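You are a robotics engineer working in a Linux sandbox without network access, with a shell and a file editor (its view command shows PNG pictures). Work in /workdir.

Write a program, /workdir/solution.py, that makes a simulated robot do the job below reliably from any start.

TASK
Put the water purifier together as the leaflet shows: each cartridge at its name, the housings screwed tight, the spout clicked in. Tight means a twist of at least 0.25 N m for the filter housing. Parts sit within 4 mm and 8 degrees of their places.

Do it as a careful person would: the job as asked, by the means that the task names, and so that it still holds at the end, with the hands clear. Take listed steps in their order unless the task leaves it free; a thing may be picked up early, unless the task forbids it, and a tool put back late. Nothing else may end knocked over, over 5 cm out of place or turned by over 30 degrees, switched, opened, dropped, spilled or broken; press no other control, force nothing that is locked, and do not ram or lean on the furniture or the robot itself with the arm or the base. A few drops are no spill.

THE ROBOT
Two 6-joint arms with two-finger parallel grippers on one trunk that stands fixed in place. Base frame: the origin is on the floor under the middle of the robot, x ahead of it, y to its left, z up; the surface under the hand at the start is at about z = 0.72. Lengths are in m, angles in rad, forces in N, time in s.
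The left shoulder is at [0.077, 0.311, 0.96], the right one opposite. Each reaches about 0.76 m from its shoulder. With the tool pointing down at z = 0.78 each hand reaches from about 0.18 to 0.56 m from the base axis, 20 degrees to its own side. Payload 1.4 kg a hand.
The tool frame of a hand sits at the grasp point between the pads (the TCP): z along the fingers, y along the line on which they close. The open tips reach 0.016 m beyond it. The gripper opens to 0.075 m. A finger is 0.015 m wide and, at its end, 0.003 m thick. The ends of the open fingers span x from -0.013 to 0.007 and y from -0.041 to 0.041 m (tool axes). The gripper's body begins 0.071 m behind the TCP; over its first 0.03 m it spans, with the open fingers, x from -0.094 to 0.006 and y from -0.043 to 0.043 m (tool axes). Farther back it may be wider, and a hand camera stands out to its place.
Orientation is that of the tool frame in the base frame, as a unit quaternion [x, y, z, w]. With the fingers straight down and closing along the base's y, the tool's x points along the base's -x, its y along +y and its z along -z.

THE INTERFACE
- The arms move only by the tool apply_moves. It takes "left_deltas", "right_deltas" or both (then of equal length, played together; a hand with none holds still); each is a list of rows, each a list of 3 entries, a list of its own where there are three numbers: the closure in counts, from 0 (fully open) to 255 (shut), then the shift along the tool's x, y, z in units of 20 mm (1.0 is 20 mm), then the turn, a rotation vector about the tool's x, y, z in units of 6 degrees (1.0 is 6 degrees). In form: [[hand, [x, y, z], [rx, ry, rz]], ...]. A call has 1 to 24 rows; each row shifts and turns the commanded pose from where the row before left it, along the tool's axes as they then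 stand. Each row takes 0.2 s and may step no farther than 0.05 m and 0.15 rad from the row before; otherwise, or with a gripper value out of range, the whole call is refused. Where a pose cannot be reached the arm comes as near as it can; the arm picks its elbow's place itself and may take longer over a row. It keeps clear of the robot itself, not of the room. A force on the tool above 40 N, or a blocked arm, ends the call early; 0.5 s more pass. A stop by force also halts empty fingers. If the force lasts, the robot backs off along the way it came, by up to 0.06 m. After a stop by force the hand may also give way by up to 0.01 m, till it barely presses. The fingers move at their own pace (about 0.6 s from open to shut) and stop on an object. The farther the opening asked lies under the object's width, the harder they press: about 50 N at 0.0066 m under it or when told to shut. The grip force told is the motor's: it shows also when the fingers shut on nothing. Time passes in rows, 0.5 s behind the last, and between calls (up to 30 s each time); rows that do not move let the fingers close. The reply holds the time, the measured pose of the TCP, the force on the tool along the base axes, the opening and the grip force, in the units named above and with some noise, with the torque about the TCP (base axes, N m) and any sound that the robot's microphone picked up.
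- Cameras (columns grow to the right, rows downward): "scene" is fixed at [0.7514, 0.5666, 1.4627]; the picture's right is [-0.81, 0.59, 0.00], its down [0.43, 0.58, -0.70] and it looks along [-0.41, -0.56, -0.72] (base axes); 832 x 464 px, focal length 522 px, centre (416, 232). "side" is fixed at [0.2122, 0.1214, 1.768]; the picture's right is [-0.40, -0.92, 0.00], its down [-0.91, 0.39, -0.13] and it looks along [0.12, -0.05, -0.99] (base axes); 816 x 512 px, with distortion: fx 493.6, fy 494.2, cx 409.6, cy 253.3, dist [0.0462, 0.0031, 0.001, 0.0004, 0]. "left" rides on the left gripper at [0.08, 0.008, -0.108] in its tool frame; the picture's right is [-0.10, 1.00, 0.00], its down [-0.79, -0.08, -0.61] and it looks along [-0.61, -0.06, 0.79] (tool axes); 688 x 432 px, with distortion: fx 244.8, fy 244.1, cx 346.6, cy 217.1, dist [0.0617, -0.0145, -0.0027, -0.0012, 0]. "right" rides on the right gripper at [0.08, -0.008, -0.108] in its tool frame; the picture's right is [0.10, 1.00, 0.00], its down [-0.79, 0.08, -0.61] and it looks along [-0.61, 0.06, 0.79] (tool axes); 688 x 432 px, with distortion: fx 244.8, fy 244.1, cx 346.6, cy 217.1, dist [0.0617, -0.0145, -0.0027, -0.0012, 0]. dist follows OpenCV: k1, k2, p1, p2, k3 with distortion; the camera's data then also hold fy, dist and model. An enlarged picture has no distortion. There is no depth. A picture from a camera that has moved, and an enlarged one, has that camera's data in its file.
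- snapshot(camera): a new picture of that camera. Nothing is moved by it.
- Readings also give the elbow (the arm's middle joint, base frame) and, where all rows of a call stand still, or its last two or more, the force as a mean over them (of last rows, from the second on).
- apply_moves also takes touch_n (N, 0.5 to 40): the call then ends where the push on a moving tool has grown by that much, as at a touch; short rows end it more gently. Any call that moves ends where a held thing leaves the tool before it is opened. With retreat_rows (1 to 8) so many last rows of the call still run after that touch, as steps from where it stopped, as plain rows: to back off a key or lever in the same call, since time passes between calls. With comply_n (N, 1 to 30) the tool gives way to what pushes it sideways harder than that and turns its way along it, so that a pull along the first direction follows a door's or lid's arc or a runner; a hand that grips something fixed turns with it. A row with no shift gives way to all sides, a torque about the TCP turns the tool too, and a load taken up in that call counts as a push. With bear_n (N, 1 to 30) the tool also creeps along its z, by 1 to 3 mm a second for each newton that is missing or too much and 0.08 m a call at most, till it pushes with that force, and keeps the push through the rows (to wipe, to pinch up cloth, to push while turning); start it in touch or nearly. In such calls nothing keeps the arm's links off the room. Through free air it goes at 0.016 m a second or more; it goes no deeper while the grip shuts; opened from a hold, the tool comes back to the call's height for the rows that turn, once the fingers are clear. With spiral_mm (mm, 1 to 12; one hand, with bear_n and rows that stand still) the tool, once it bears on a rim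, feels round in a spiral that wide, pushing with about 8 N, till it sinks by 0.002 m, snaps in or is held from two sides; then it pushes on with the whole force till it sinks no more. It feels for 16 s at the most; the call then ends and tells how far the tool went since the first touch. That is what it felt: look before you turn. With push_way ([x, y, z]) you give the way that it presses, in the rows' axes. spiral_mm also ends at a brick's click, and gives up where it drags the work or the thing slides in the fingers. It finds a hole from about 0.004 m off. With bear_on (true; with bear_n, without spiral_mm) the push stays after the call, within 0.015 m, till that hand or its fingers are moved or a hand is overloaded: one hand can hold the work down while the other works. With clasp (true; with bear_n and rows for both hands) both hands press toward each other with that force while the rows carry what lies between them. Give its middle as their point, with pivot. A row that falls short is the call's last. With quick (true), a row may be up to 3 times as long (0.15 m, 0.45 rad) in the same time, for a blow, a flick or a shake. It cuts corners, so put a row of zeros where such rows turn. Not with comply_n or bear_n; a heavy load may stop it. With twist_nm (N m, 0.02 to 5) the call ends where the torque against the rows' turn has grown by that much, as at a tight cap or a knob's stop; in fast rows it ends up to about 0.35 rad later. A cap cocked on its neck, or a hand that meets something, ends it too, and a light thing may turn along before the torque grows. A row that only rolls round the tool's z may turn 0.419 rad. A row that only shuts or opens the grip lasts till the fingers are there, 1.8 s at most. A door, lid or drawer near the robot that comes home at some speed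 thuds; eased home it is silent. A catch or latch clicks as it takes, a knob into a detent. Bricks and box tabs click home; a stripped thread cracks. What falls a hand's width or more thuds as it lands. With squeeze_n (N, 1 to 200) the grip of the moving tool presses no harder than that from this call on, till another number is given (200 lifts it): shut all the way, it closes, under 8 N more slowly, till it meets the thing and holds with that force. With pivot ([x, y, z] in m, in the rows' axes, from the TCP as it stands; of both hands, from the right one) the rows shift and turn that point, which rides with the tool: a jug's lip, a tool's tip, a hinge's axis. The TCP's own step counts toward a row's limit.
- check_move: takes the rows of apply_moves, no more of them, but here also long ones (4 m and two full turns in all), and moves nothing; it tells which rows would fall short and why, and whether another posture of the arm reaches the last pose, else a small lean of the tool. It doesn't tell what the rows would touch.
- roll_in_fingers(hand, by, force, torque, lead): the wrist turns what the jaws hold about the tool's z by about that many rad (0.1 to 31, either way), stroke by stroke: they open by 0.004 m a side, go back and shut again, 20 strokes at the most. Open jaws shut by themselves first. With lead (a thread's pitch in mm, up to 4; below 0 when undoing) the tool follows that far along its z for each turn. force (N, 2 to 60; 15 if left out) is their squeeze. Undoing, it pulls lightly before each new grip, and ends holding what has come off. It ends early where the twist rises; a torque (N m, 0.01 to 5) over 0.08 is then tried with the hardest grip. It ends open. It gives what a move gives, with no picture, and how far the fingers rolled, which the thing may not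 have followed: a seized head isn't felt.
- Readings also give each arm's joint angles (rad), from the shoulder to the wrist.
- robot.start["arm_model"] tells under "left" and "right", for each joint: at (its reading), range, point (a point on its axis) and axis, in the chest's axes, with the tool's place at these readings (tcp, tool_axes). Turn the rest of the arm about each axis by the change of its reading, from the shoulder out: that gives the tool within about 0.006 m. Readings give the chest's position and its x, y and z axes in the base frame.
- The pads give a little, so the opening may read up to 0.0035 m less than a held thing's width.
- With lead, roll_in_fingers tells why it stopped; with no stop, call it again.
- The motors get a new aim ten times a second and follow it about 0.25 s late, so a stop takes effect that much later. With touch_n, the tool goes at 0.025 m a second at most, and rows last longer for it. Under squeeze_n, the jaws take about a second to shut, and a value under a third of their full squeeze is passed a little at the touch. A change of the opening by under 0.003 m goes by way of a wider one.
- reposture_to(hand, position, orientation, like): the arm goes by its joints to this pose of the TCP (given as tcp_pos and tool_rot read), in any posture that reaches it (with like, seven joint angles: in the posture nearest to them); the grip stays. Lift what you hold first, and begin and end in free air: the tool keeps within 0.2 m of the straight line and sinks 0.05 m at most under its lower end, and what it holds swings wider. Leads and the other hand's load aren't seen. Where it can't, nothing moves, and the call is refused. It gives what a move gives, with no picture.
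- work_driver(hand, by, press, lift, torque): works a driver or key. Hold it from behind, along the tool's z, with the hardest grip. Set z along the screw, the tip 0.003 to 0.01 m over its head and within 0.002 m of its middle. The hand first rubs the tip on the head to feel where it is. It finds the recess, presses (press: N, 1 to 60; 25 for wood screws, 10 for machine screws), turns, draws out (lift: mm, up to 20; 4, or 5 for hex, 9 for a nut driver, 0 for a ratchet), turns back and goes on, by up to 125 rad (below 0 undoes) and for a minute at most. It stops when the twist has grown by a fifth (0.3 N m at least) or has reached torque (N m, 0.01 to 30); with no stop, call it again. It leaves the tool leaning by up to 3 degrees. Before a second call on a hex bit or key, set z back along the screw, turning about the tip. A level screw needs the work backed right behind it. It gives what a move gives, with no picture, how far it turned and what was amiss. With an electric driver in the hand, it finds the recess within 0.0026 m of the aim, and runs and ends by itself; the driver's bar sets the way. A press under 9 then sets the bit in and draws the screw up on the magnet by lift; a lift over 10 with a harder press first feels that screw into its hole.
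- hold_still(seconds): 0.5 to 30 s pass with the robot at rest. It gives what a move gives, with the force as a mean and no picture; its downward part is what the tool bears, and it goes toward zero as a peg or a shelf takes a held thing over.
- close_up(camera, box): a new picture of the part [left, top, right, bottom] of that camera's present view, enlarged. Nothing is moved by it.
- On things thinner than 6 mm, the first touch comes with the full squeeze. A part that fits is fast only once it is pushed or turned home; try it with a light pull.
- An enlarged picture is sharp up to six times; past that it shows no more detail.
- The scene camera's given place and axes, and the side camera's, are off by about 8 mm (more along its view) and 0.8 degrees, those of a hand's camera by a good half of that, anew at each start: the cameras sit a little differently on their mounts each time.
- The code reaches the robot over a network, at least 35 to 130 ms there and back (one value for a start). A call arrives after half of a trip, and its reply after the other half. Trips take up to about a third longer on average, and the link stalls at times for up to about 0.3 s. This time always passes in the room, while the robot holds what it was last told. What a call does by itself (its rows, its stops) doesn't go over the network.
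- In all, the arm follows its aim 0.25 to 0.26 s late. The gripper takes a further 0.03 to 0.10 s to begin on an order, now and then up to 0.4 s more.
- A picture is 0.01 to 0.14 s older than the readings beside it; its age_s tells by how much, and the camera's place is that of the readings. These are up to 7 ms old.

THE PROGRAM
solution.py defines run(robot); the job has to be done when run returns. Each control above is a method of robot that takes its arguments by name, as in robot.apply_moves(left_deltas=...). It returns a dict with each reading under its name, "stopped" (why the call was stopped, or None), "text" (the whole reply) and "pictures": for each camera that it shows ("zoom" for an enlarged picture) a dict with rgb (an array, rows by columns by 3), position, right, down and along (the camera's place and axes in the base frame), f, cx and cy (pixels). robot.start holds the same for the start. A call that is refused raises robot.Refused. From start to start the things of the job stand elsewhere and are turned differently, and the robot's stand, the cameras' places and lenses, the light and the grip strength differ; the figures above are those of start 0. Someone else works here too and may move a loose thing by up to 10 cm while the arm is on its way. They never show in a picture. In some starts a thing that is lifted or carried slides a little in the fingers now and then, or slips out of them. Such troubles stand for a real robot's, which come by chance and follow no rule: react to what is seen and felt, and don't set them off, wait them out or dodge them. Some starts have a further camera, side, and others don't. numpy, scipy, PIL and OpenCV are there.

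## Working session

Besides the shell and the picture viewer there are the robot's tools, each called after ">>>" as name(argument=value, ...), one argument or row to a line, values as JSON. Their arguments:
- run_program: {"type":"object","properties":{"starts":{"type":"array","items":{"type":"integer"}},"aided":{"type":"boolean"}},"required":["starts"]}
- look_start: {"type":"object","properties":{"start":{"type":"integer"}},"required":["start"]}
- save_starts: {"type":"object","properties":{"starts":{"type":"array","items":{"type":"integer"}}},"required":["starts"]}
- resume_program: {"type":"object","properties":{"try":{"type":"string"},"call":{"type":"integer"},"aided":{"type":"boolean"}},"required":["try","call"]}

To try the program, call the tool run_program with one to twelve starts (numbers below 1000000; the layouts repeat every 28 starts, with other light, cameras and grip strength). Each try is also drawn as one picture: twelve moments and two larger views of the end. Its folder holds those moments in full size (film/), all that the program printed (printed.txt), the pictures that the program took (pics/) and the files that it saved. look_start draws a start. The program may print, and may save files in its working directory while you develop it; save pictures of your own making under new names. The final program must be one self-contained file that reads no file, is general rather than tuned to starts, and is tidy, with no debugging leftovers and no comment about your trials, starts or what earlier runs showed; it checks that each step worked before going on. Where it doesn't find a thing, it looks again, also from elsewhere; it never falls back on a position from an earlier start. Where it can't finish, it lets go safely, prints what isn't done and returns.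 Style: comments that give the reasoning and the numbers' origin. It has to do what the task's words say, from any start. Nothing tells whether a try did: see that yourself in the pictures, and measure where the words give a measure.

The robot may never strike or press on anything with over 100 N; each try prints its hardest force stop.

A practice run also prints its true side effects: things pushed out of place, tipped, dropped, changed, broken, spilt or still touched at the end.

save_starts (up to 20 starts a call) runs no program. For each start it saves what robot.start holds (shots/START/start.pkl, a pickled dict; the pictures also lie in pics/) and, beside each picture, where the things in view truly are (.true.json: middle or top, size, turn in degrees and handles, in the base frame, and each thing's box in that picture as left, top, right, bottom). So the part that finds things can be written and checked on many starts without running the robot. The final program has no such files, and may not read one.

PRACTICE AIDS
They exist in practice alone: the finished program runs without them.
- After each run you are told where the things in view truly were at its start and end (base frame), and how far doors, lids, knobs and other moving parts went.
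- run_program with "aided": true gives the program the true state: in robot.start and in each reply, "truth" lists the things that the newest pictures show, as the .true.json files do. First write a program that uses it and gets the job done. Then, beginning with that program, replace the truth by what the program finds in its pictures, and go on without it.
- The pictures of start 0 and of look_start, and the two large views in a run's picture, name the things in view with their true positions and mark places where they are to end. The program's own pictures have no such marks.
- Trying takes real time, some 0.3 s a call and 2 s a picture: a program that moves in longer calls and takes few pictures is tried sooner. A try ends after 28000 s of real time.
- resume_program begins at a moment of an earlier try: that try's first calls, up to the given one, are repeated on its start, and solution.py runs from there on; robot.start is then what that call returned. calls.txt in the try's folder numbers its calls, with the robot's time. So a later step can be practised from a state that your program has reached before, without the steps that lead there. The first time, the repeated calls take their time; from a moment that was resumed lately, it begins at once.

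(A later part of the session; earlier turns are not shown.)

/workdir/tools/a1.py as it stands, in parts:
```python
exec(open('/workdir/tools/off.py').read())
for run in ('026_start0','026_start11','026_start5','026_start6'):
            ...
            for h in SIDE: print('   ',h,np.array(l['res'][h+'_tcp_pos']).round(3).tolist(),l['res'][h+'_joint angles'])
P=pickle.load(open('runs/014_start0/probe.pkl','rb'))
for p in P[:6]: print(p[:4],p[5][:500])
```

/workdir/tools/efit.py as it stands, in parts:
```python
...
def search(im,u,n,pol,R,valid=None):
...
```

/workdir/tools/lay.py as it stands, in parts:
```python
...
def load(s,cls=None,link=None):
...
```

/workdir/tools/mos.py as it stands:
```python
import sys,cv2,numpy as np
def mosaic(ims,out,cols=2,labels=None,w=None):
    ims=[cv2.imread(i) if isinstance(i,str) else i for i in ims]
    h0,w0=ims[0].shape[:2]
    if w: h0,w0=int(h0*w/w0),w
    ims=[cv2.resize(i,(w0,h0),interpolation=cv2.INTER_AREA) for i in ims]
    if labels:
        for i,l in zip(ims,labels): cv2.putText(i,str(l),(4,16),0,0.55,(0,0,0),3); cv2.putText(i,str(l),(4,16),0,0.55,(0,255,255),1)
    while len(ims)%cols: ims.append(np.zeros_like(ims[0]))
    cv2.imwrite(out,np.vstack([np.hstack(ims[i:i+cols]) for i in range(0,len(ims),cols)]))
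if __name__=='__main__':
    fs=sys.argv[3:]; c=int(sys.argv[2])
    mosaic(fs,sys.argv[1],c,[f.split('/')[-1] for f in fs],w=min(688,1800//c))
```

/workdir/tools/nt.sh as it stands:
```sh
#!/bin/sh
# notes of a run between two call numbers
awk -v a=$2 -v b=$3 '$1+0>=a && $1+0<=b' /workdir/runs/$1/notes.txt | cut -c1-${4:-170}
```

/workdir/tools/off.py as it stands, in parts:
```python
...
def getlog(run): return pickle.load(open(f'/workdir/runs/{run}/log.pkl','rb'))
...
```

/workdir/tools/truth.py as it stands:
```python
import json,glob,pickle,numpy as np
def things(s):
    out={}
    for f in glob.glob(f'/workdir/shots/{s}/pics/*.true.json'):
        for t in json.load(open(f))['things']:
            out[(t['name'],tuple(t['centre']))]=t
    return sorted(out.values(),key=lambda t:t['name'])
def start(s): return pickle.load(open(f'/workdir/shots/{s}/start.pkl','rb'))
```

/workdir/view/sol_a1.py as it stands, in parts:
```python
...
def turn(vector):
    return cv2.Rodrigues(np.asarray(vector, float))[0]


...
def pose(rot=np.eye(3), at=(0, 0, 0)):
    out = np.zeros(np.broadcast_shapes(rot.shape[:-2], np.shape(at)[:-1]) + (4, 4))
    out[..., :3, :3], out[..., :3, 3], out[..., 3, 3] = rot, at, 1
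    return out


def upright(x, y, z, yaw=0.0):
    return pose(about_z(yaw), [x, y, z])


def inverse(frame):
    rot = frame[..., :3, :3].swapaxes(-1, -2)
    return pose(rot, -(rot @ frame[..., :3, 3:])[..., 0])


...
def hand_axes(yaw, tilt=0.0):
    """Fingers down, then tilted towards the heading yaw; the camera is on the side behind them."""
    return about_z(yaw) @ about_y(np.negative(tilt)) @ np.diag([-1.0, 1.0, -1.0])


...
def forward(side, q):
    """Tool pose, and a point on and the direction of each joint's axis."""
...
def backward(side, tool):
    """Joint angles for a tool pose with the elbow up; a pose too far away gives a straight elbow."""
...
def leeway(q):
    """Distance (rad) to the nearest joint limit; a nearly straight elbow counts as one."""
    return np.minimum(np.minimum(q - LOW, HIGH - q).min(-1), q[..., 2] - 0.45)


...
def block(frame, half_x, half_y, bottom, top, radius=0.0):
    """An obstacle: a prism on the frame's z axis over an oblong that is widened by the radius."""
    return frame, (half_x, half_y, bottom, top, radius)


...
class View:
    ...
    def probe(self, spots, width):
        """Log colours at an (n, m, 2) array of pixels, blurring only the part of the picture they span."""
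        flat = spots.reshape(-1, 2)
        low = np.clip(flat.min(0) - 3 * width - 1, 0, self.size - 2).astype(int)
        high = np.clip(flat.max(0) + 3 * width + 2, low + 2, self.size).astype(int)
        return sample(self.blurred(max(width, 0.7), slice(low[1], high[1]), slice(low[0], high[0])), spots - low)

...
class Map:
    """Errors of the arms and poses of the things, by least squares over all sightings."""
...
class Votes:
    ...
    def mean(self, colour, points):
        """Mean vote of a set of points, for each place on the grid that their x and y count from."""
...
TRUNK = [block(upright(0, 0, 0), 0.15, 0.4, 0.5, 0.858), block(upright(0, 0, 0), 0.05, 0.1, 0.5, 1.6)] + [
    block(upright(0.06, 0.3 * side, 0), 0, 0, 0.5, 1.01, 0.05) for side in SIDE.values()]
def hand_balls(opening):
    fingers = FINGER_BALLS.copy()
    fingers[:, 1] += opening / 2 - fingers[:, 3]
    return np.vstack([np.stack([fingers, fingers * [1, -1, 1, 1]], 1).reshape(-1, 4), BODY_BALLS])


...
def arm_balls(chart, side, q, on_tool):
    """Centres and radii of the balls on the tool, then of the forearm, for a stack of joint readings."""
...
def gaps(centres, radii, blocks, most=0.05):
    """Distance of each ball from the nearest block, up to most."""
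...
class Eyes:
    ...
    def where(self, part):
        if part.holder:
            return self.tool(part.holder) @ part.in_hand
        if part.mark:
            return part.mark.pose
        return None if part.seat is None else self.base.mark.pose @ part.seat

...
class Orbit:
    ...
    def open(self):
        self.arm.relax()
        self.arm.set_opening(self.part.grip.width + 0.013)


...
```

```bash
cd /workdir; export OMP_NUM_THREADS=1; cat > tools/a2.py <<'E'
exec(open('/workdir/tools/off.py').read())
import re
P=pickle.load(open('runs/027_start0/probe.pkl','rb'))
for yaw,tilt,z,y,xs,r in pickle.load(open('runs/014_start0/probe.pkl','rb')): P.append((1,np.array([pose(hand_axes(yaw,tilt),[x,y,z]) for x in xs]),r))
D=[]
print(collections.Counter(re.sub(r'[-\d.]+','',r.split('(row')[-1].split(';')[0]) for _,_,r in P))
for sd,g,r in P:
    q=backward(sd,g)
    if 'every row' in r: k=24
    elif 'robot\'s body' in r: k=int(re.search(r'\(row (\d+)',r).group(1))-1
    else: continue
    ok=leeway(q)>0
    for i in range(min(k+1,24)):
        if ok[i] and (i>=k-4 ) : D.append((sd,q[i],i==k,k))
pickle.dump(D,open('view/bodyD.pkl','wb'))
ch=Map()
for sd,q,bad,k in [d for d in D[:2200] if d[2]][::5]:
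    t,o,_=forward(sd,q); c,r=arm_balls(ch,sd,q[None],hand_balls(.075)); g=gaps(c[0],r,TRUNK,.2)
    print(sd,k,'q',q.round(2),'tcp',t[:3,3].round(3),'elb',o[2].round(2),'cuff',o[3].round(2),'gap %.3f'%g.min(),g.argmin())
E
python3 tools/a2.py | cut -c1-220 | head -70
```

```text
Counter({" : the arm would meet the robot's body": 562, ' : the arm would meet the other arm': 304, 'every row is in reach': 219, ' : joint  at its end ( is at the shoulder)': 15})
1 11 q [ 0.99  0.08  2.67 -0.44  1.48 -0.02] tcp [0.23 0.01 0.82] elb [0.08 0.26 1.22] cuff [0.16 0.14 1.02] gap -0.007 24
1 19 q [ 1.68  0.23  1.64  1.33  2.33 -1.35] tcp [ 0.17 -0.03  1.04] elb [0.05 0.22 1.22] cuff [ 0.02 -0.03  1.2 ] gap -0.040 25
1 4 q [ 1.12  0.44  2.41 -0.56  2.03  0.33] tcp [ 0.29 -0.04  0.8 ] elb [0.12 0.18 1.2 ] cuff [0.17 0.07 0.98] gap -0.001 24
1 18 q [1.02 0.23 2.26 0.66 1.7  1.22] tcp [0.18 0.07 0.81] elb [0.1  0.23 1.22] cuff [0.2  0.06 1.06] gap 0.007 10
1 2 q [ 1.3   0.69  2.18 -0.43  2.79  0.77] tcp [ 0.3  -0.04  0.8 ] elb [0.11 0.12 1.16] cuff [ 0.14 -0.    0.94] gap -0.007 22
1 18 q [0.7  0.79 2.18 0.33 0.85 1.42] tcp [0.18 0.01 0.75] elb [0.22 0.17 1.15] cuff [0.3  0.1  0.92] gap -0.004 0
1 5 q [ 1.06  0.52  2.58 -0.61  2.12  0.56] tcp [0.28 0.05 0.74] elb [0.13 0.17 1.19] cuff [0.17 0.11 0.95] gap -0.024 24
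1 22 q [0.93 0.82 1.88 0.79 1.17 0.89] tcp [0.15 0.02 0.75] elb [0.19 0.13 1.14] cuff [0.28 0.   0.95] gap -0.008 2
1 8 q [ 0.97  0.32  2.22  0.38  1.37 -1.54] tcp [0.26 0.02 0.8 ] elb [0.12 0.22 1.21] cuff [0.22 0.06 1.04] gap 0.013 15
1 21 q [0.99 0.13 2.2  0.64 1.33 0.84] tcp [0.16 0.03 0.87] elb [0.09 0.25 1.22] cuff [0.21 0.07 1.1 ] gap 0.003 1
1 17 q [0.81 0.33 2.25 0.38 1.04 1.48] tcp [ 0.19 -0.01  0.84] elb [0.13 0.22 1.21] cuff [0.26 0.09 1.04] gap 0.010 0
1 14 q [ 1.02  0.13  2.58 -0.4   1.35 -0.01] tcp [ 0.22 -0.02  0.83] elb [0.09 0.25 1.22] cuff [0.17 0.12 1.02] gap -0.008 24
1 18 q [0.71 0.75 2.28 0.2  0.92 1.59] tcp [0.18 0.02 0.74] elb [0.21 0.17 1.15] cuff [0.28 0.11 0.92] gap -0.008 2
1 17 q [ 1.28  0.17  2.22 -0.    1.63 -0.14] tcp [ 0.19 -0.09  0.88] elb [0.08 0.24 1.22] cuff [0.14 0.04 1.08] gap 0.006 1
1 12 q [1.   0.34 2.26 0.11 1.47 0.13] tcp [ 0.23 -0.    0.79] elb [0.12 0.21 1.21] cuff [0.21 0.06 1.03] gap -0.012 24
1 11 q [ 1.19  0.23  2.5  -0.76  1.67  0.06] tcp [ 0.24 -0.1   0.88] elb [0.09 0.23 1.22] cuff [0.15 0.08 1.02] gap -0.003 24
1 16 q [1.19 0.12 2.43 0.38 2.06 0.97] tcp [0.2  0.07 0.81] elb [0.08 0.25 1.22] cuff [0.15 0.08 1.05] gap -0.012 24
1 8 q [ 0.84  0.47  2.44 -0.03  1.26 -1.28] tcp [0.26 0.06 0.73] elb [0.15 0.2  1.2 ] cuff [0.23 0.11 0.97] gap 0.014 15
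-1 15 q [1.09 0.64 1.8  0.65 1.53 0.26] tcp [0.21 0.02 0.78] elb [ 0.14 -0.14  1.17] cuff [0.24 0.04 1.02] gap 0.008 24
-1 16 q [0.78 0.45 2.48 0.12 1.38 1.47] tcp [ 0.19 -0.06  0.74] elb [ 0.16 -0.2   1.2 ] cuff [ 0.23 -0.13  0.97] gap -0.015 24
-1 18 q [1.23 0.18 2.06 0.98 1.96 1.7 ] tcp [ 0.18 -0.04  0.87] elb [ 0.08 -0.24  1.22] cuff [ 0.16 -0.02  1.11] gap -0.004 24
-1 0 q [ 1.17  0.83  2.33 -0.21  2.38 -1.82] tcp [ 0.32 -0.07  0.74] elb [ 0.14 -0.1   1.14] cuff [ 0.17 -0.05  0.89] gap -0.016 22
-1 6 q [ 1.03  0.51  2.01  0.74  1.69 -1.51] tcp [ 0.27 -0.07  0.79] elb [ 0.14 -0.17  1.19] cuff [ 0.23 -0.01  1.03] gap 0.019 14
-1 12 q [ 1.08  0.8   1.89 -0.18  1.   -0.67] tcp [0.23 0.15 0.74] elb [ 0.16 -0.12  1.14] cuff [0.23 0.03 0.95] gap 0.011 14
-1 19 q [0.81 0.42 1.93 1.04 1.13 0.57] tcp [ 0.17 -0.05  0.87] elb [ 0.15 -0.21  1.2 ] cuff [ 0.3  -0.05  1.07] gap 0.010 0
-1 1 q [ 1.23  0.5   2.18 -0.46  2.44  0.63] tcp [0.32 0.09 0.85] elb [ 0.11 -0.16  1.19] cuff [ 0.16 -0.01  1.  ] gap 0.007 24
-1 8 q [ 1.16  0.67  2.21 -0.37  1.89  0.48] tcp [0.26 0.07 0.73] elb [ 0.13 -0.13  1.17] cuff [ 0.18 -0.02  0.95] gap -0.024 24
-1 19 q [0.92 0.33 2.06 0.79 1.34 1.07] tcp [ 0.17 -0.03  0.85] elb [ 0.12 -0.22  1.21] cuff [ 0.25 -0.05  1.07] gap 0.010 1
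-1 9 q [ 1.09  0.54  2.64 -0.88  1.79  0.18] tcp [0.25 0.   0.75] elb [ 0.13 -0.16  1.19] cuff [ 0.16 -0.12  0.94] gap -0.021 24
-1 17 q [1.06 0.88 1.54 0.64 1.11 1.88] tcp [0.19 0.15 0.78] elb [ 0.17 -0.11  1.13] cuff [0.27 0.07 0.98] gap 0.004 1
-1 11 q [ 1.28  0.71  1.63  0.14  1.61 -0.33] tcp [0.23 0.2  0.82] elb [ 0.12 -0.12  1.16] cuff [0.18 0.09 1.03] gap 0.007 10
-1 15 q [ 0.95  0.3   2.19  0.52  1.19 -0.79] tcp [ 0.2  -0.04  0.81] elb [ 0.12 -0.22  1.21] cuff [ 0.23 -0.06  1.05] gap 0.004 10
-1 21 q [0.88 0.73 2.02 0.72 1.3  0.95] tcp [ 0.15 -0.06  0.75] elb [ 0.19 -0.15  1.16] cuff [ 0.28 -0.03  0.95] gap -0.005 3
-1 5 q [ 1.24  1.1   1.43  0.98  2.16 -0.75] tcp [ 0.28 -0.01  0.74] elb [ 0.14 -0.06  1.08] cuff [0.2  0.12 0.91] gap 0.007 22
1 17 q [-0.14  0.21  2.7   0.35  1.54  0.21] tcp [0.18 0.3  0.76] elb [0.13 0.31 1.22] cuff [0.25 0.33 0.99] gap -0.016 24
1 13 q [-0.26 -0.23  2.57  0.71  1.61  0.37] tcp [0.21 0.33 0.85] elb [0.02 0.29 1.22] cuff [0.23 0.34 1.09] gap 0.010 24
1 16 q [-1.16 -0.17  2.52  1.09  0.88 -2.01] tcp [0.19 0.4  0.87] elb [0.05 0.28 1.22] cuff [0.14 0.48 1.09] gap 0.011 3
1 15 q [-0.36  0.44  2.55  0.48  1.32  0.64] tcp [0.2  0.28 0.76] elb [0.18 0.35 1.2 ] cuff [0.27 0.38 0.97] gap 0.004 10
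1 12 q [-0.24 -0.1   2.5   0.72  1.57  0.2 ] tcp [0.22 0.33 0.84] elb [0.05 0.3  1.22] cuff [0.26 0.35 1.08] gap 0.011 24
1 21 q [ 0.14 -0.26  2.48  1.19  1.41  0.53] tcp [0.14 0.24 0.9 ] elb [0.01 0.31 1.21] cuff [0.24 0.27 1.11] gap 0.010 0
1 14 q [-0.58  0.2   2.41  1.01  1.19  0.62] tcp [0.2  0.29 0.86] elb [0.12 0.34 1.22] cuff [0.27 0.44 1.04] gap 0.012 0
1 15 q [-0.49 -0.02  2.51  0.76  1.53  0.4 ] tcp [0.2  0.35 0.83] elb [0.07 0.31 1.22] cuff [0.25 0.4  1.07] gap 0.012 6
1 15 q [ 0.34 -0.61  2.63  0.82  1.44 -0.39] tcp [0.2  0.25 0.88] elb [-0.06  0.34  1.18] cuff [0.17 0.26 1.12] gap -0.014 24
1 21 q [0.39 0.58 2.44 0.6  1.37 0.37] tcp [0.14 0.21 0.76] elb [0.21 0.24 1.18] cuff [0.3  0.2  0.94] gap -0.010 4
1 18 q [ 0.36 -0.58  2.55  1.16  1.55  1.69] tcp [0.17 0.21 0.9 ] elb [-0.06  0.34  1.18] cuff [0.18 0.26 1.14] gap 0.006 14
1 12 q [-0.46  0.11  2.72  0.55  0.78 -1.91] tcp [0.23 0.28 0.79] elb [0.1  0.32 1.22] cuff [0.22 0.38 1.01] gap 0.005 11
1 20 q [ 0.61 -0.59  2.44  1.3   1.61  1.93] tcp [0.15 0.19 0.93] elb [-0.04  0.37  1.18] cuff [0.16 0.23 1.17] gap 0.001 14
1 16 q [0.93 0.07 2.36 0.7  1.72 1.46] tcp [0.19 0.09 0.83] elb [0.08 0.27 1.22] cuff [0.21 0.1  1.08] gap 0.010 6
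1 10 q [ 0.31 -0.05  2.71  0.53  2.02 -1.47] tcp [0.25 0.36 0.83] elb [0.07 0.3  1.22] cuff [0.23 0.25 1.03] gap 0.011 15
1 5 q [ 0.71  0.31  2.69 -0.07  2.36  1.27] tcp [0.29 0.22 0.76] elb [0.14 0.24 1.21] cuff [0.21 0.17 0.98] gap 0.006 24
1 20 q [ 0.2  -0.32  2.45  1.4   2.03 -0.82] tcp [0.15 0.39 0.95] elb [-0.    0.31  1.21] cuff [0.23 0.26 1.13] gap 0.001 11
1 10 q [0.13 0.02 2.75 0.23 1.88 1.14] tcp [0.25 0.29 0.77] elb [0.09 0.3  1.22] cuff [0.23 0.28 1.02] gap 0.014 24
1 14 q [ 0.64 -0.06  2.7   0.31  1.6   0.16] tcp [0.2  0.19 0.8 ] elb [0.06 0.3  1.22] cuff [0.2  0.2  1.04] gap 0.005 24
1 15 q [-0.24  0.23  2.46  0.85  1.2   0.7 ] tcp [0.2  0.24 0.83] elb [0.14 0.32 1.22] cuff [0.29 0.36 1.02] gap 0.011 0
1 6 q [ 0.66  0.2   2.8   0.06  2.14 -1.71] tcp [0.28 0.29 0.8 ] elb [0.12 0.26 1.22] cuff [0.19 0.2  0.98] gap 0.010 18
1 18 q [-0.17  0.19  2.36  1.04  1.59 -0.04] tcp [0.17 0.32 0.85] elb [0.13 0.31 1.22] cuff [0.31 0.34 1.05] gap 0.006 0
1 7 q [-0.25  0.28  2.63  0.02  1.63  0.24] tcp [0.27 0.35 0.74] elb [0.15 0.32 1.21] cuff [0.26 0.35 0.99] gap 0.005 24
1 17 q [1.24 0.12 2.32 0.53 1.96 1.17] tcp [0.18 0.05 0.83] elb [0.08 0.25 1.22] cuff [0.14 0.06 1.07] gap -0.020 24
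1 11 q [-0.48 -0.04  2.74  0.49  0.96 -1.65] tcp [0.23 0.32 0.79] elb [0.07 0.3  1.22] cuff [0.21 0.38 1.03] gap 0.010 11
1 18 q [-0.29 -0.77  2.42  1.35  1.11 -1.27] tcp [0.17 0.29 0.95] elb [-0.1   0.25  1.15] cuff [0.14 0.32 1.19] gap -0.002 11
```

```bash
cd /workdir; export OMP_NUM_THREADS=1; cat > tools/a1.py <<'E'
exec(open('/workdir/tools/off.py').read())
import re
ch=Map()
for run in ('026_start0','026_start11'):
    L=getlog(run)
    for l in L:
        if l and 'res' in l and 'out of reach' in l['res'].get('text',''):
            t=l['res']['text']; k=int(re.search(r'\(row (\d+)',t).group(1))
            rows=l['args']['right_deltas']
            # commanded pose of the last row ~ measured + short; go backwards
            q=np.delete(l['res']['right_joint angles'],2); T=forward(-1,q)[0]
            for r in rows[k:][::-1]:
                T=T@inverse(pose(turn(np.array(r[2])*math.radians(6)),np.array(r[1])*.02))
            for name,TT in (('end',forward(-1,q)[0]),('row',T)):
                qq=backward(-1,TT); c,r=arm_balls(ch,-1,qq[None],hand_balls(.075)); g=gaps(c[0],r,TRUNK,.2); o=forward(-1,qq)[1]
                print(run,l['n'],name,k,len(rows),rows[0][0],qq.round(2).tolist(),'tcp',TT[:3,3].round(3).tolist(),'gap %.3f'%g.min(),g.argmin(),c[0][g.argmin()].round(3).tolist(),'cam',c[0][24].round(3).tolist(),'elb',o[2].round(2).tolist())
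            print(t[:600] if l['n']==351 else '')
E
python3 tools/a1.py | cut -c1-620
```

```text
026_start0 351 end 21 24 150 [1.21, 0.68, 1.41, 0.81, 1.53, -0.07] tcp [0.212, 0.116, 0.852] gap 0.020 4 [0.181, 0.128, 0.862] cam [0.184, 0.012, 0.942] elb [0.13, -0.13, 1.17]
026_start0 351 row 21 24 150 [1.21, 0.65, 1.24, 1.02, 1.53, -0.07] tcp [0.213, 0.118, 0.908] gap 0.044 0 [0.178, 0.129, 0.897] cam [0.185, 0.014, 0.998] elb [0.12, -0.13, 1.17]
time_s: 607.7
left_tcp_pos: [0.3017, 0.4158, 1.0128]
left_tool_rot: [-0.219, 0.975, 0.01, 0.042]
left_wrist_force: [3.0, 0.2, -0.2]
left_torque: [-0.02, -0.07, 0.06]
left_opening: 0.0744
left_finger_force: 0.1
left_joint angles: [-0.447, 0.079, 0.0, 1.602, 1.374, 1.571, -0.003]
left_elbow: [0.0964, 0.3203, 1.2236]
right_tcp_pos: [0.2118, 0.1163, 0.8521]
right_tool_rot: [-0.596, 0.794, 0.081, 0.091]
right_wrist_force: [0.3, 0.2, 2.5]
right_torque: [-0.1, 0.0, -0.02]
right_opening: 0.0311
right_finger_force: 0.1
right_joint angles: [1.213, 0.681, 0.0, 1.408, 0.813, 1.532, -0.07]
right_elbow: [0.
026_start0 374 end 22 24 150 [1.22, 0.67, 1.42, 0.81, 1.53, -0.12] tcp [0.212, 0.115, 0.855] gap 0.020 4 [0.18, 0.125, 0.864] cam [0.189, 0.009, 0.944] elb [0.12, -0.13, 1.17]
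026_start0 374 row 22 24 150 [1.22, 0.64, 1.28, 0.98, 1.53, -0.12] tcp [0.213, 0.116, 0.901] gap 0.038 0 [0.178, 0.125, 0.89] cam [0.19, 0.011, 0.99] elb [0.12, -0.13, 1.17]

026_start0 432 end 21 24 150 [1.22, 0.67, 1.41, 0.81, 1.54, -0.05] tcp [0.21, 0.117, 0.857] gap 0.019 4 [0.178, 0.13, 0.867] cam [0.18, 0.013, 0.946] elb [0.12, -0.13, 1.17]
026_start0 432 row 21 24 150 [1.22, 0.64, 1.24, 1.02, 1.54, -0.05] tcp [0.211, 0.119, 0.913] gap 0.047 0 [0.176, 0.13, 0.902] cam [0.181, 0.015, 1.001] elb [0.12, -0.13, 1.17]

026_start11 273 end 7 9 150 [1.11, 0.88, 1.32, 1.04, 1.07, -1.9] tcp [0.218, 0.121, 0.793] gap 0.017 14 [0.183, 0.075, 0.878] cam [0.343, 0.095, 0.851] elb [0.16, -0.1, 1.13]
026_start11 273 row 7 9 150 [1.11, 0.88, 1.32, 1.04, 1.07, -1.9] tcp [0.218, 0.121, 0.793] gap 0.017 14 [0.183, 0.075, 0.878] cam [0.343, 0.095, 0.851] elb [0.16, -0.1, 1.13]

026_start11 347 end 24 24 173 [1.12, 0.46, 1.73, 0.59, 1.12, -0.91] tcp [0.209, 0.105, 0.869] gap 0.021 2 [0.178, 0.092, 0.866] cam [0.275, -0.007, 0.92] elb [0.12, -0.18, 1.2]
026_start11 347 row 24 24 173 [1.12, 0.46, 1.73, 0.59, 1.12, -0.91] tcp [0.209, 0.105, 0.869] gap 0.021 2 [0.178, 0.092, 0.866] cam [0.275, -0.007, 0.92] elb [0.12, -0.18, 1.2]

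026_start11 423 end 8 10 150 [1.12, 0.84, 1.38, 0.96, 1.04, -1.76] tcp [0.215, 0.122, 0.797] gap 0.014 14 [0.177, 0.08, 0.883] cam [0.337, 0.082, 0.853] elb [0.16, -0.11, 1.14]
026_start11 423 row 8 10 150 [1.12, 0.84, 1.38, 0.96, 1.04, -1.76] tcp [0.215, 0.122, 0.797] gap 0.014 14 [0.177, 0.08, 0.883] cam [0.337, 0.082, 0.853] elb [0.16, -0.11, 1.14]

026_start11 507 end 3 5 150 [1.11, 0.82, 1.42, 0.91, 1.05, -1.72] tcp [0.218, 0.121, 0.795] gap 0.013 14 [0.177, 0.081, 0.88] cam [0.338, 0.076, 0.852] elb [0.15, -0.11, 1.14]
026_start11 507 row 3 5 150 [1.11, 0.82, 1.42, 0.91, 1.05, -1.72] tcp [0.218, 0.121, 0.795] gap 0.013 14 [0.177, 0.081, 0.88] cam [0.338, 0.076, 0.852] elb [0.15, -0.11, 1.14]

026_start11 558 end 1 8 150 [1.12, 0.88, 1.31, 1.03, 1.06, -1.87] tcp [0.216, 0.124, 0.794] gap 0.015 14 [0.181, 0.079, 0.879] cam [0.341, 0.096, 0.851] elb [0.16, -0.1, 1.13]
026_start11 558 row 1 8 150 [1.11, 0.86, 1.27, 1.11, 1.08, -1.9] tcp [0.222, 0.124, 0.813] gap 0.031 14 [0.186, 0.078, 0.897] cam [0.346, 0.1, 0.873] elb [0.16, -0.1, 1.13]
```

```bash
cd /workdir; export OMP_NUM_THREADS=1; cat > tools/a3.py <<'E'
exec(open('/workdir/tools/off.py').read())
from scipy.optimize import minimize
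D=pickle.load(open('view/bodyD.pkl','rb')); ch=Map()
D=[d for d in D if d[3]>0]
C=[];bad=np.array([d[2] for d in D])
for sd,q,b,k in D:
    c,r=arm_balls(ch,sd,q[None],hand_balls(.075)); C.append(c[0]*[1,sd,1])
C=np.array(C); print(C.shape,bad.sum())
g=gaps(C[:,:-4],r[:-4],TRUNK,.2); gm=g.min(1); am=g.argmin(1)
grp=np.array([0]*8+[1]*6+[2]*2+[3]*7+[4]*2+[5]*5)
for k in range(6):
    s=grp[am]==k
    if (s&bad).any(): print(k,(s&bad).sum(),'bad pct',np.percentile(gm[s&bad],[5,25,50,75,95,100]).round(3).tolist(),'good',np.percentile(gm[s&~bad],[0,5,25]).round(3).tolist())
def model(p):
    T=[block(upright(0,0,0),p[0]-p[2],.4-p[2],.5,p[1],p[2]),block(upright(0,0,0),p[3],p[4],.5,1.6),block(upright(.06,.3,0),0,0,.5,p[5],p[6])]
    return gaps(C[:,:-4],(r+p[7:13][grp])[:-4],T,.2).min(1)
def loss(p):
    g=model(p); return np.log1p(np.exp(np.where(bad,g,-g)/.002)).mean()+200*(p[7:13]**2).sum()*.01
p0=np.array([.15,.858,0,.05,.1,1.01,.05]+[0.]*6)
res=minimize(loss,p0,method='Powell',options=dict(xtol=1e-3,maxfev=2500)); p=res.x; np.set_printoptions(precision=3); print(p,loss(p0),res.fun)
g=model(p); print(np.percentile(g[bad],[5,25,50,75,95,99,100]),np.percentile(g[~bad],[0,1,5,25]))
for i in np.flatnonzero(bad&(g>.006))[:25]:
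    gg=gaps(C[i],r,TRUNK,.2); print(g[i].round(3),D[i][1],gg.argmin(),C[i,gg.argmin()])
E
python3 tools/a3.py | cut -c1-220
```

```text
(3621, 30, 3) 555
0 138 bad pct [-0.006, 0.004, 0.008, 0.01, 0.015, 0.022] good [-0.012, 0.004, 0.016]
1 123 bad pct [0.0, 0.004, 0.007, 0.01, 0.014, 0.017] good [-0.016, 0.012, 0.02]
2 76 bad pct [-0.001, 0.004, 0.008, 0.013, 0.017, 0.019] good [-0.022, 0.003, 0.018]
3 27 bad pct [-0.016, -0.006, -0.001, 0.006, 0.013, 0.014] good [-0.038, -0.027, 0.001]
4 180 bad pct [-0.018, -0.007, -0.0, 0.005, 0.012, 0.018] good [-0.024, -0.024, -0.001]
5 11 bad pct [-0.04, -0.04, -0.04, -0.04, -0.018, 0.003] good [-0.04, -0.04, -0.04]
[ 0.139  0.858 -0.037 -5.434  0.1    0.979  0.036  0.027  0.024  0.023  0.011  0.014  0.   ] 1.7865295686291465 0.30956367720351213
[-0.008 -0.003 -0.001  0.001  0.006  0.035  0.146] [-0.015 -0.003 -0.     0.008]
0.136 [ 1.681  0.227  1.644  1.328  2.334 -1.351] 25 [ 0.024 -0.029  1.202]
0.047 [ 1.738 -0.047  2.187  0.685  2.775  1.272] 25 [0.019 0.057 1.142]
0.006 [0.831 0.519 2.093 0.452 1.899 1.106] 24 [0.184 0.031 0.843]
0.037 [ 1.681  0.199  2.013  1.05   2.132 -1.087] 25 [ 0.026 -0.003  1.12 ]
0.122 [1.686 0.112 1.748 0.618 2.615 0.851] 25 [0.025 0.001 1.21 ]
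0.12 [ 1.691  0.233  1.654  1.515  2.162 -0.886] 25 [ 0.02  -0.03   1.198]
0.033 [1.686 0.188 1.985 0.973 2.665 1.549] 25 [ 0.025 -0.003  1.13 ]
0.007 [ 1.249  1.147  0.979  1.179  1.836 -1.25 ] 14 [ 0.191 -0.115  0.817]
0.007 [ 1.034  0.511  2.008  0.739  1.694 -1.514] 14 [0.191 0.057 0.854]
0.007 [ 0.974  0.432  2.149  0.358  1.381 -1.348] 14 [0.191 0.018 0.851]
0.008 [1.031 0.612 1.88  0.663 2.125 1.656] 24 [ 0.185 -0.063  0.831]
0.146 [1.683 0.022 1.675 1.507 2.501 1.789] 25 [0.029 0.025 1.253]
0.007 [ 1.241  1.105  1.435  0.978  2.161 -0.751] 22 [ 0.195 -0.094  0.842]
0.009 [-0.256 -0.23   2.57   0.714  1.605  0.374] 24 [0.14  0.275 0.951]
0.01 [-0.242 -0.102  2.501  0.723  1.575  0.201] 24 [0.145 0.295 0.953]
0.008 [ 0.528 -0.645  2.524  0.66   1.652  0.117] 24 [0.125 0.25  0.977]
0.006 [0.928 0.556 2.047 0.578 1.845 1.716] 24 [ 0.184 -0.043  0.845]
0.014 [ 0.094 -0.933  2.726  0.506  2.009  0.361] 24 [0.144 0.274 0.939]
0.01 [0.129 0.024 2.747 0.231 1.884 1.141] 24 [0.188 0.189 0.851]
0.015 [-0.206 -0.5    2.636  0.5    1.692  0.214] 24 [0.149 0.298 0.937]
0.008 [-1.262  0.321  2.264  1.272  1.35   0.247] 2 [0.101 0.377 0.881]
0.008 [ 0.417 -0.116  2.49   1.11   1.295  0.652] 0 [0.1   0.23  0.876]
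0.011 [0.89  0.413 2.134 0.626 2.015 1.646] 24 [ 0.188 -0.004  0.856]
0.015 [-1.204 -0.938  2.822  0.731  0.616 -0.953] 22 [0.095 0.389 1.034]
0.009 [ 0.051 -0.597  2.585  1.04   1.259 -1.216] 1 [0.157 0.269 0.877]
```

```bash
cd /workdir; for r in 026_start6 026_start5; do echo == $r; grep -h " held \|gripped\|TROUBLE" runs/$r/notes.txt | grep -v "gripped housing" | grep -v "seal ring" | cut -c1-110 | awk '{k=$2" "$3} {print}' | head -95; done
```

```text
== 026_start6
142 gripped mineral cartridge 0.0352 21.4
145 held mineral cartridge (0.94 158 [ 4.2 -4.2 -7.3  0.5 -2.1 -1.4])
150 held mineral cartridge (0.89 119 [-0.1 12.1  0.1  0.3  0.1  0.1])
153 held mineral cartridge (0.9 123 [ 1.3  2.1 -1.9  0.1 -0.3  0. ])
155 held mineral cartridge (0.87 118 [-1.2 -2.7  1.5 -0.2  0.2  0.3])
170 gripped carbon cartridge 0.0358 21.8
173 held carbon cartridge (0.95 159 [-2.2 -3.4  2.5  0.1 -1.6 -1.2])
179 held carbon cartridge (0.89 121 [-1.3  5.2  1.8 -0.6  0.3  0.7])
182 held carbon cartridge (0.91 124 [ 1.2  0.9 -1.7  0.2 -0.3  0.1])
194 gripped sediment cartridge 0.0354 20.6
197 held sediment cartridge (0.96 162 [ 6.1  0.4 -9.1  0.1 -1.9 -0.9])
205 held sediment cartridge (0.96 129 [-0.  -1.1 -0.1 -0.5  0.3 -1. ])
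207 held sediment cartridge (0.96 128 [-0.374  0.856  0.381  0.035  0.167  0.084])
220 gripped end plug 0.014 16.8
223 held end plug (0.74 23 [  0.4 -23.1  -0.6  -0.8  -1.4  -0.5])
230 held end plug (0.75 50 [ 5.9  0.7 -8.   0.6 -0.2 -0.4])
233 held end plug (0.7 46 [ 0.2 -0.5  1.8 -0.1 -0.1  0. ])
237 held end plug (0.7 46 [-0.  -3.9 -0.1  0.   0.2 -0.2])
251 gripped end plug 0.0143 15.9
254 held end plug (0.84 26 [-7.9 -1.9 11.5 -1.1 -1.1  0.3])
259 held end plug (0.91 60 [-9.5 12.4 12.6  0.8  0.2 -0.9])
261 held end plug (0.86 59 [-6.3 -1.5  9.7  0.4 -0.5 -0.2])
263 held end plug (0.91 61 [ 2.2 -5.3 -3.3 -0.3  0.6  0.1])
271 TROUBLE the end plug is not where it was
301 gripped end plug 0.0143 16.8
304 held end plug (0.91 29 [-0.5 74.3 -0.   0.7 -1.   1.1])
313 held end plug (0.87 55 [-11.   -3.9  11.1  -0.1   0.   -1. ])
315 held end plug (0.86 55 [-3.8 -0.5  4.   0.5  0.  -0.2])
332 held housing (0.89 202 [-1.1  1.8  2.5 -0.6 -1.2 -0.2])
337 held housing (0.87 209 [-0.6  1.3  1.5  0.1  0.1 -0.1])
344 held housing (0.85 205 [-0.  -1.7  0.2 -0.2 -0.1 -0. ])
347 held housing (0.87 209 [ 0.1  1.5 -0.5  0.1  0.   0.3])
434 held housing (0.77 167 [-10.6  -0.7  17.7  -0.3  -0.3  -1.5])
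441 held housing (0.75 175 [-1.7 -6.   2.6 -1.4  0.2  0.7])
450 held housing (0.74 173 [ 1.3 -0.9 -2.  -0.2 -0.2  0.1])
457 held housing (0.75 175 [ 4.5  4.4 -6.5  0.8 -0.6 -0.1])
460 held housing (0.78 183 [-0.   1.3 -0.4  0.1  0.1  0. ])
564 held housing (0.89 166 [  2.7  16.8 -14.4  -1.1  -1.    0.9])
572 held housing (0.88 164 [ 0.356 -0.409 -0.187 -0.396 -0.234 -0.068])
580 held housing (0.88 166 [-0.2  0.7  1.7  0.2  0.5  0.1])
588 held housing (0.88 165 [ 0.071  0.894  0.267 -0.161 -0.067 -0.438])
596 held housing (0.86 161 [-0.5 -1.   2.   0.3  0.1  0.3])
604 held housing (0.88 164 [-0.3 -0.5  1.6 -0.3  0.1  0.2])
612 held housing (0.88 164 [-0.076 -0.578 -0.563  0.204  0.234 -0.255])
620 held housing (0.87 163 [ -0.6 -15.9   2.7  -0.9   0.2   1.6])
628 held housing (0.89 164 [-0.3 -2.9  1.5 -0.2  0.1  0.2])
636 held housing (0.89 165 [ 0.5 -2.3  0.  -0.1 -0.4 -0.2])
644 held housing (0.87 163 [-0.1 -1.5 -0.9 -0.4  0.2  0.5])
652 held housing (0.86 161 [ -0.4 -33.5   1.4  -2.1   0.2   2.6])
660 held housing (0.86 162 [ -0.6 -13.2  -0.   -0.6   0.2   0.8])
668 held housing (0.85 163 [  0.2 -16.3  -0.7  -1.5  -0.2   1.3])
672 TROUBLE the housing does not get to its place
675 held housing (0.91 177 [ -0.1 -30.   -0.1  -1.4   0.2   1.4])
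711 held housing (0.77 167 [-7.4  3.4 10.4 -0.4 -0.3 -0.2])
713 held housing (0.74 174 [-0.216 -0.911  0.393  0.272 -0.348  0.233])
721 held housing (0.75 179 [ 0.4  1.4 -0.6 -0.  -0.   0.2])
724 held housing (0.75 178 [ 0.591 -0.049 -0.558 -0.124 -0.222 -0.196])
844 gripped spout 0.0078 45.9
847 held spout (0.82 81 [ -6.5 -14.    6.8  -1.2   0.1   2. ])
857 held spout (0.8 111 [   3.9 -124.8    5.3   -7.7    0.3   13.5])
857 TROUBLE a place is out of reach
859 held spout (0.79 75 [-1.1 23.1  0.3  2.  -0.  -2. ])
859 TROUBLE a place is out of reach
861 held spout (0.76 72 [-2.8  7.1  0.7  0.2  0.1 -1. ])
861 TROUBLE a place is out of reach
863 held spout (0.77 72 [ -49.5 -242.4  -61.9  -46.     6.     3.3])
863 TROUBLE a place is out of reach
865 held spout (0.76 63 [-5.1 48.2 -0.9 -2.8 -0.2 -3.4])
865 TROUBLE a place is out of reach
== 026_start5
149 gripped sediment cartridge 0.0352 21.5
152 held sediment cartridge (0.93 147 [-2.4 -5.2  3.7 -0.4  0.5 -1.2])
162 held sediment cartridge (0.93 124 [-0.3 12.6  0.6  0.2 -0.1 -0.1])
172 held sediment cartridge (0.93 125 [ 1.2 -1.5 -2.1 -0.1  0.1 -0.2])
176 held sediment cartridge (0.93 124 [-0.527 -0.387  0.872 -0.162 -0.069 -0.006])
194 gripped carbon cartridge 0.0353 21
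197 held carbon cartridge (0.95 158 [-2.6 -3.5  6.1 -1.4  0.6 -0.4])
207 held carbon cartridge (0.87 118 [-0.5  7.   0.8 -0.4 -0.2  0.7])
209 held carbon cartridge (0.88 119 [ 0.4  1.9 -0.6 -0.   0.2 -0. ])
223 gripped mineral cartridge 0.0355 22.7
226 held mineral cartridge (0.93 151 [-0.4 -2.5  0.9  0.1  0.3 -0.4])
232 held mineral cartridge (0.89 118 [ 0.5 10.6 -0.5 -0.3  0.3  0.1])
244 gripped end plug 0.0139 17.7
247 held end plug (0.81 25 [  9.   -7.  -12.4   0.    0.1  -1.1])
257 held end plug (0.77 54 [  9.6   0.7 -13.3  -0.1  -0.4   0.4])
266 held end plug (0.75 52 [-5.2  4.6  7.4  0.   0.3  0.6])
275 held end plug (0.77 53 [-1.7 -5.1  2.3 -0.9 -0.3 -0.5])
282 held end plug (0.76 53 [ 0.375  0.176 -0.489  0.498 -0.103 -0.23 ])
289 held end plug (0.76 53 [-1.1  3.8  1.6  0.6  0.1  0. ])
301 gripped end plug 0.014 15.8
304 held end plug (0.9 26 [ 6.5 60.1 -6.4 -1.6 -0.2  4.2])
310 held end plug (0.78 50 [  9.4  -4.9 -13.3   0.5   0.   -2. ])
312 held end plug (0.8 53 [ 3.5 24.6 -3.2  0.5 -0.3 -0. ])
320 held end plug (0.85 46 [  -4.3 -130.     3.2   -1.6    0.4   -0.5])
328 held end plug (0.75 49 [ 36.9  97.6 -35.3   1.2  -1.2   0.6])
333 held end plug (0.81 51 [-10.3   8.4   9.2  -0.    0.6   0.3])
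333 TROUBLE the end plug does not come to rest over its place
336 held end plug (0.75 53 [-1.8 -0.5  1.5  0.3 -0.1  0. ])
368 gripped end plug 0.0138 15.9
371 held end plug (0.83 24 [  0.7 -18.6  -0.9  -1.4   0.3  -0.6])
379 held end plug (0.74 49 [ 1.2  4.1 -1.6  0.4 -0.  -0. ])
388 held end plug (0.7 46 [ 3.6  0.7 -5.1  0.3 -0.4 -0.5])
391 held end plug (0.75 51 [-5.6  1.9 10.   0.1  0.3  0.4])
406 TROUBLE the end plug is not to be seen
505 gripped end plug 0.0142 17.4
508 held end plug (0.85 28 [-25.4 -50.5  53.9  -2.2   1.1   0.1])
512 held end plug (0.93 75 [ 24.1  29.6 -54.    0.6  -1.   -1.2])
517 held end plug (0.9 72 [ 0.299  0.253 -0.708 -0.079  0.354  0.603])
520 held end plug (0.87 69 [ 0.6 -0.5 -1.3  0.2  0.2  0.2])
535 held housing (0.91 200 [ 0.   1.1  0.3 -0.1 -0.4 -0.2])
542 held housing (0.91 209 [ 0.2  1.3 -0.4  0.1 -0.1  0.2])
547 held housing (0.92 214 [ 0.1  2.3 -0.3  0.3 -0.1 -0. ])
631 held housing (0.92 195 [-0.7  5.3  1.4  0.6 -0.2 -0.2])
640 held housing (0.71 162 [ 2.2 -5.1 -3.5 -0.7 -0.6 -0.3])
650 held housing (0.75 170 [-1.6 -5.9  2.7 -0.2  0.5 -0. ])
660 held housing (0.72 164 [ 0.9  1.6 -1.5 -0.1 -0.1  0.7])
670 held housing (0.69 158 [ 0.3 -2.3  0.2 -0.1 -0.  -1.7])
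680 held housing (0.73 165 [-1.4 -2.9  1.5 -0.1  0.   0.5])
680 TROUBLE the housing does not come to rest over its place
683 held housing (0.72 162 [-1.2 -4.5 -1.8 -0.6 -0.1  0.5])
718 held housing (0.92 198 [-4.5  4.5  6.7 -0.8  1.   0.2])
723 held housing (0.87 202 [-0.005 -0.599  0.02  -0.235  0.034 -0.058])
729 held housing (0.88 192 [-1.   1.8  1.8 -0.1 -0.1  0.4])
734 held housing (0.88 195 [ 1.  -0.2 -1.7  0.2  0.1 -0.3])
1070 held housing (0.9 196 [ 10.7  -3.8 -10.    1.4  -1.7  -1.7])
1080 held housing (0.85 195 [ 0.885  0.045 -0.706 -0.207 -0.019  0.401])
1090 held housing (0.89 201 [-3.9 -4.   2.2 -0.1  0.2 -0.7])
1099 held housing (0.88 200 [ 0.4  0.5 -1.   0.  -0.2  0.2])
1101 held housing (0.87 198 [-0.132 -0.188  0.935  0.061 -0.355  0.356])
1427 gripped spout 0.006 56.8
1431 held spout (0.91 84 [  0.8 -26.2   1.   -0.6   0.2   2.5])
1439 held spout (0.93 76 [ -4.3 -12.2   2.3  -0.7   0.5   1.9])
1447 held spout (0.93 76 [ 1.6 -6.6 -0.6  0.  -0.1  1.3])
1455 held spout (0.85 70 [ 2.8 -1.6  0.1 -0.5 -0.  -0.1])
1463 held spout (0.89 71 [ 1.7 12.4 -0.3 -0.  -0.  -1.9])
1471 held spout (0.85 69 [ 1.2 -4.3  2.3 -0.4 -0.4  0.5])
1479 held spout (0.86 70 [-0.3 -2.2  1.3 -0.4  0.3 -0.2])
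1487 held spout (0.8 65 [-2.3 11.   4.  -0.4 -0.1 -1.2])
1495 held spout (0.86 68 [-1.6 18.2  4.5  0.3  0.  -2. ])
1503 held spout (0.83 67 [-1.2 -5.8  0.3 -0.2  0.1  1.3])
1511 held spout (0.84 66 [-1.6 12.   0.7  0.5  0.2  0.6])
1519 held spout (0.87 71 [ 1.7 -6.5  3.3 -1.   0.7  1.9])
1527 held spout (0.9 72 [ 1.2  2.1 -1.  -0.2 -0.8  1.3])
1535 held spout (0.88 71 [-0.8 -8.5  2.3 -0.1  0.4  1.1])
1539 TROUBLE the spout does not get to its place
1543 held spout (0.89 72 [-3.2  0.1  3.5 -0.5  0.5  1.8])
1551 held spout (0.86 70 [ 3.1  6.  -1.2  0.5 -0.6 -0.7])
1559 held spout (0.85 69 [ 0.02   0.316  0.634 -0.261  0.196  0.05 ])
1567 held spout (0.84 68 [ 1.   0.7  1.7 -0.1 -0.3 -0.1])
1575 held spout (0.84 68 [-1.2  0.8  2.2 -0.1  0.4  1.5])
1583 held spout (0.83 67 [-1.  11.5  1.3  0.5  0.1  0.2])
1591 held spout (0.82 66 [ 0.1  0.4  0.  -0.3  0.1  1.4])
1599 held spout (0.85 69 [ 0.165 -0.457 -0.136  0.796 -0.047  0.638])
1607 held spout (0.88 71 [-0.8 -0.5  2.2 -0.3 -0.3  0.1])
1615 held spout (0.89 70 [ 0.3 -1.9 -1.   0.4  0.4  0.6])
1623 held spout (0.89 73 [ 1.9 -1.4 -2.5  0.6 -0.2 -0. ])
1631 held spout (0.91 74 [-0.3 -5.2  0.5 -0.5  0.1  1.8])
1639 held spout (0.88 72 [ 0.3  2.7 -1.   0.6 -0.3 -0.1])
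1647 held spout (0.94 76 [-0.2  5.1  0.   0.2 -0.1 -0.8])
1651 TROUBLE the spout does not get to its place
1655 held spout (0.89 74 [ 1.5 -0.2 -1.9  0.6 -0.2  0.1])
1663 held spout (0.89 73 [ 0.1  9.2 -0.3  1.   0.6 -1.5])
1671 held spout (0.88 72 [ -0.8 -13.9  -1.3  -0.3  -0.4   1.8])
1679 held spout (0.81 66 [-1.   1.8  0.7  0.2  0.7 -0.8])
1687 held spout (0.83 67 [ 2.8 -1.  -4.7  0.8 -0.7  0.2])
```

```bash
cd /workdir; tools/nt.sh 026_start6 836 870 200; python3 tools/mos.py view/a.png 2 runs/026_start6/fit_0847.jpg runs/026_start6/fit_0857.jpg runs/026_start6/fit_0859.jpg runs/026_start5/fit_1431.jpg
```

```text
843 settle [ 0.6  0.7 -5.5] -> [-0.2 -0.7 -4.8] [0.126 0.705 0.181] 8
844 gripped spout 0.0078 45.9
845 travel right 1 1 1 [ 0.484 -0.055  0.942]
847 held spout (0.82 81 [ -6.5 -14.    6.8  -1.2   0.1   2. ])
847 observe base (0.94 47)
847   surprise 3.6 shift [-1.5 -0.3  0.8]
856 settle [-3.1 -5.1 -6.6] -> [0.9 1.9 1. ] [ 0.265 -0.141 -0.018] 8
857 held spout (0.8 111 [   3.9 -124.8    5.3   -7.7    0.3   13.5])
857 observe base (0.78 78)
857   surprise 3 shift [-1.2 -1.1  0.4]
857 ALIGN spout [12.6  2.3 -6.6] [-7.2 -0.2] 2
857 TROUBLE a place is out of reach
857 PLAN spout 0.245 right 20 True [ 0.487 -0.055  0.752] 1 0
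857 travel right 1 1 1 [ 0.484 -0.055  0.942]
859 held spout (0.79 75 [-1.1 23.1  0.3  2.  -0.  -2. ])
859 observe base (0.93 54)
859   surprise 4.7 shift [-3.1  1.8  1.7]
859 TROUBLE a place is out of reach
859 PLAN spout 0.2452 right 20 True [ 0.487 -0.055  0.752] 1 0
859 travel right 1 1 1 [ 0.484 -0.055  0.942]
861 held spout (0.76 72 [-2.8  7.1  0.7  0.2  0.1 -1. ])
861 observe base (0.96 46)
861   surprise 4.1 shift [-2.6  1.7  0.8]
861 TROUBLE a place is out of reach
861 PLAN spout 0.2452 right 20 True [ 0.487 -0.055  0.752] 1 0
861 travel right 1 1 1 [ 0.484 -0.055  0.942]
863 held spout (0.77 72 [ -49.5 -242.4  -61.9  -46.     6.     3.3])
863 observe base (0.98 56)
863   surprise 4.3 shift [-2.8  1.9  0.6]
863 TROUBLE a place is out of reach
863 PLAN spout 0.2454 right 20 True [ 0.487 -0.055  0.753] 1 0
863 travel right 1 1 1 [ 0.484 -0.055  0.942]
865 held spout (0.76 63 [-5.1 48.2 -0.9 -2.8 -0.2 -3.4])
865 observe base (0.85 50)
865   surprise 4.3 shift [-2.   0.6  0.6]
865 TROUBLE a place is out of reach
865 wall 3953 robot 3631
865 travel right 1 2 2 [ 0.379 -0.33   0.922]
867 PUSH spout 0.001 [-1.1  1.6 -8.6] [ 0.2 -0.8  1.5]
869 travel right 1 1 1 [ 0.3 -0.4  1. ]
870 wall 3973 robot 3651
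```

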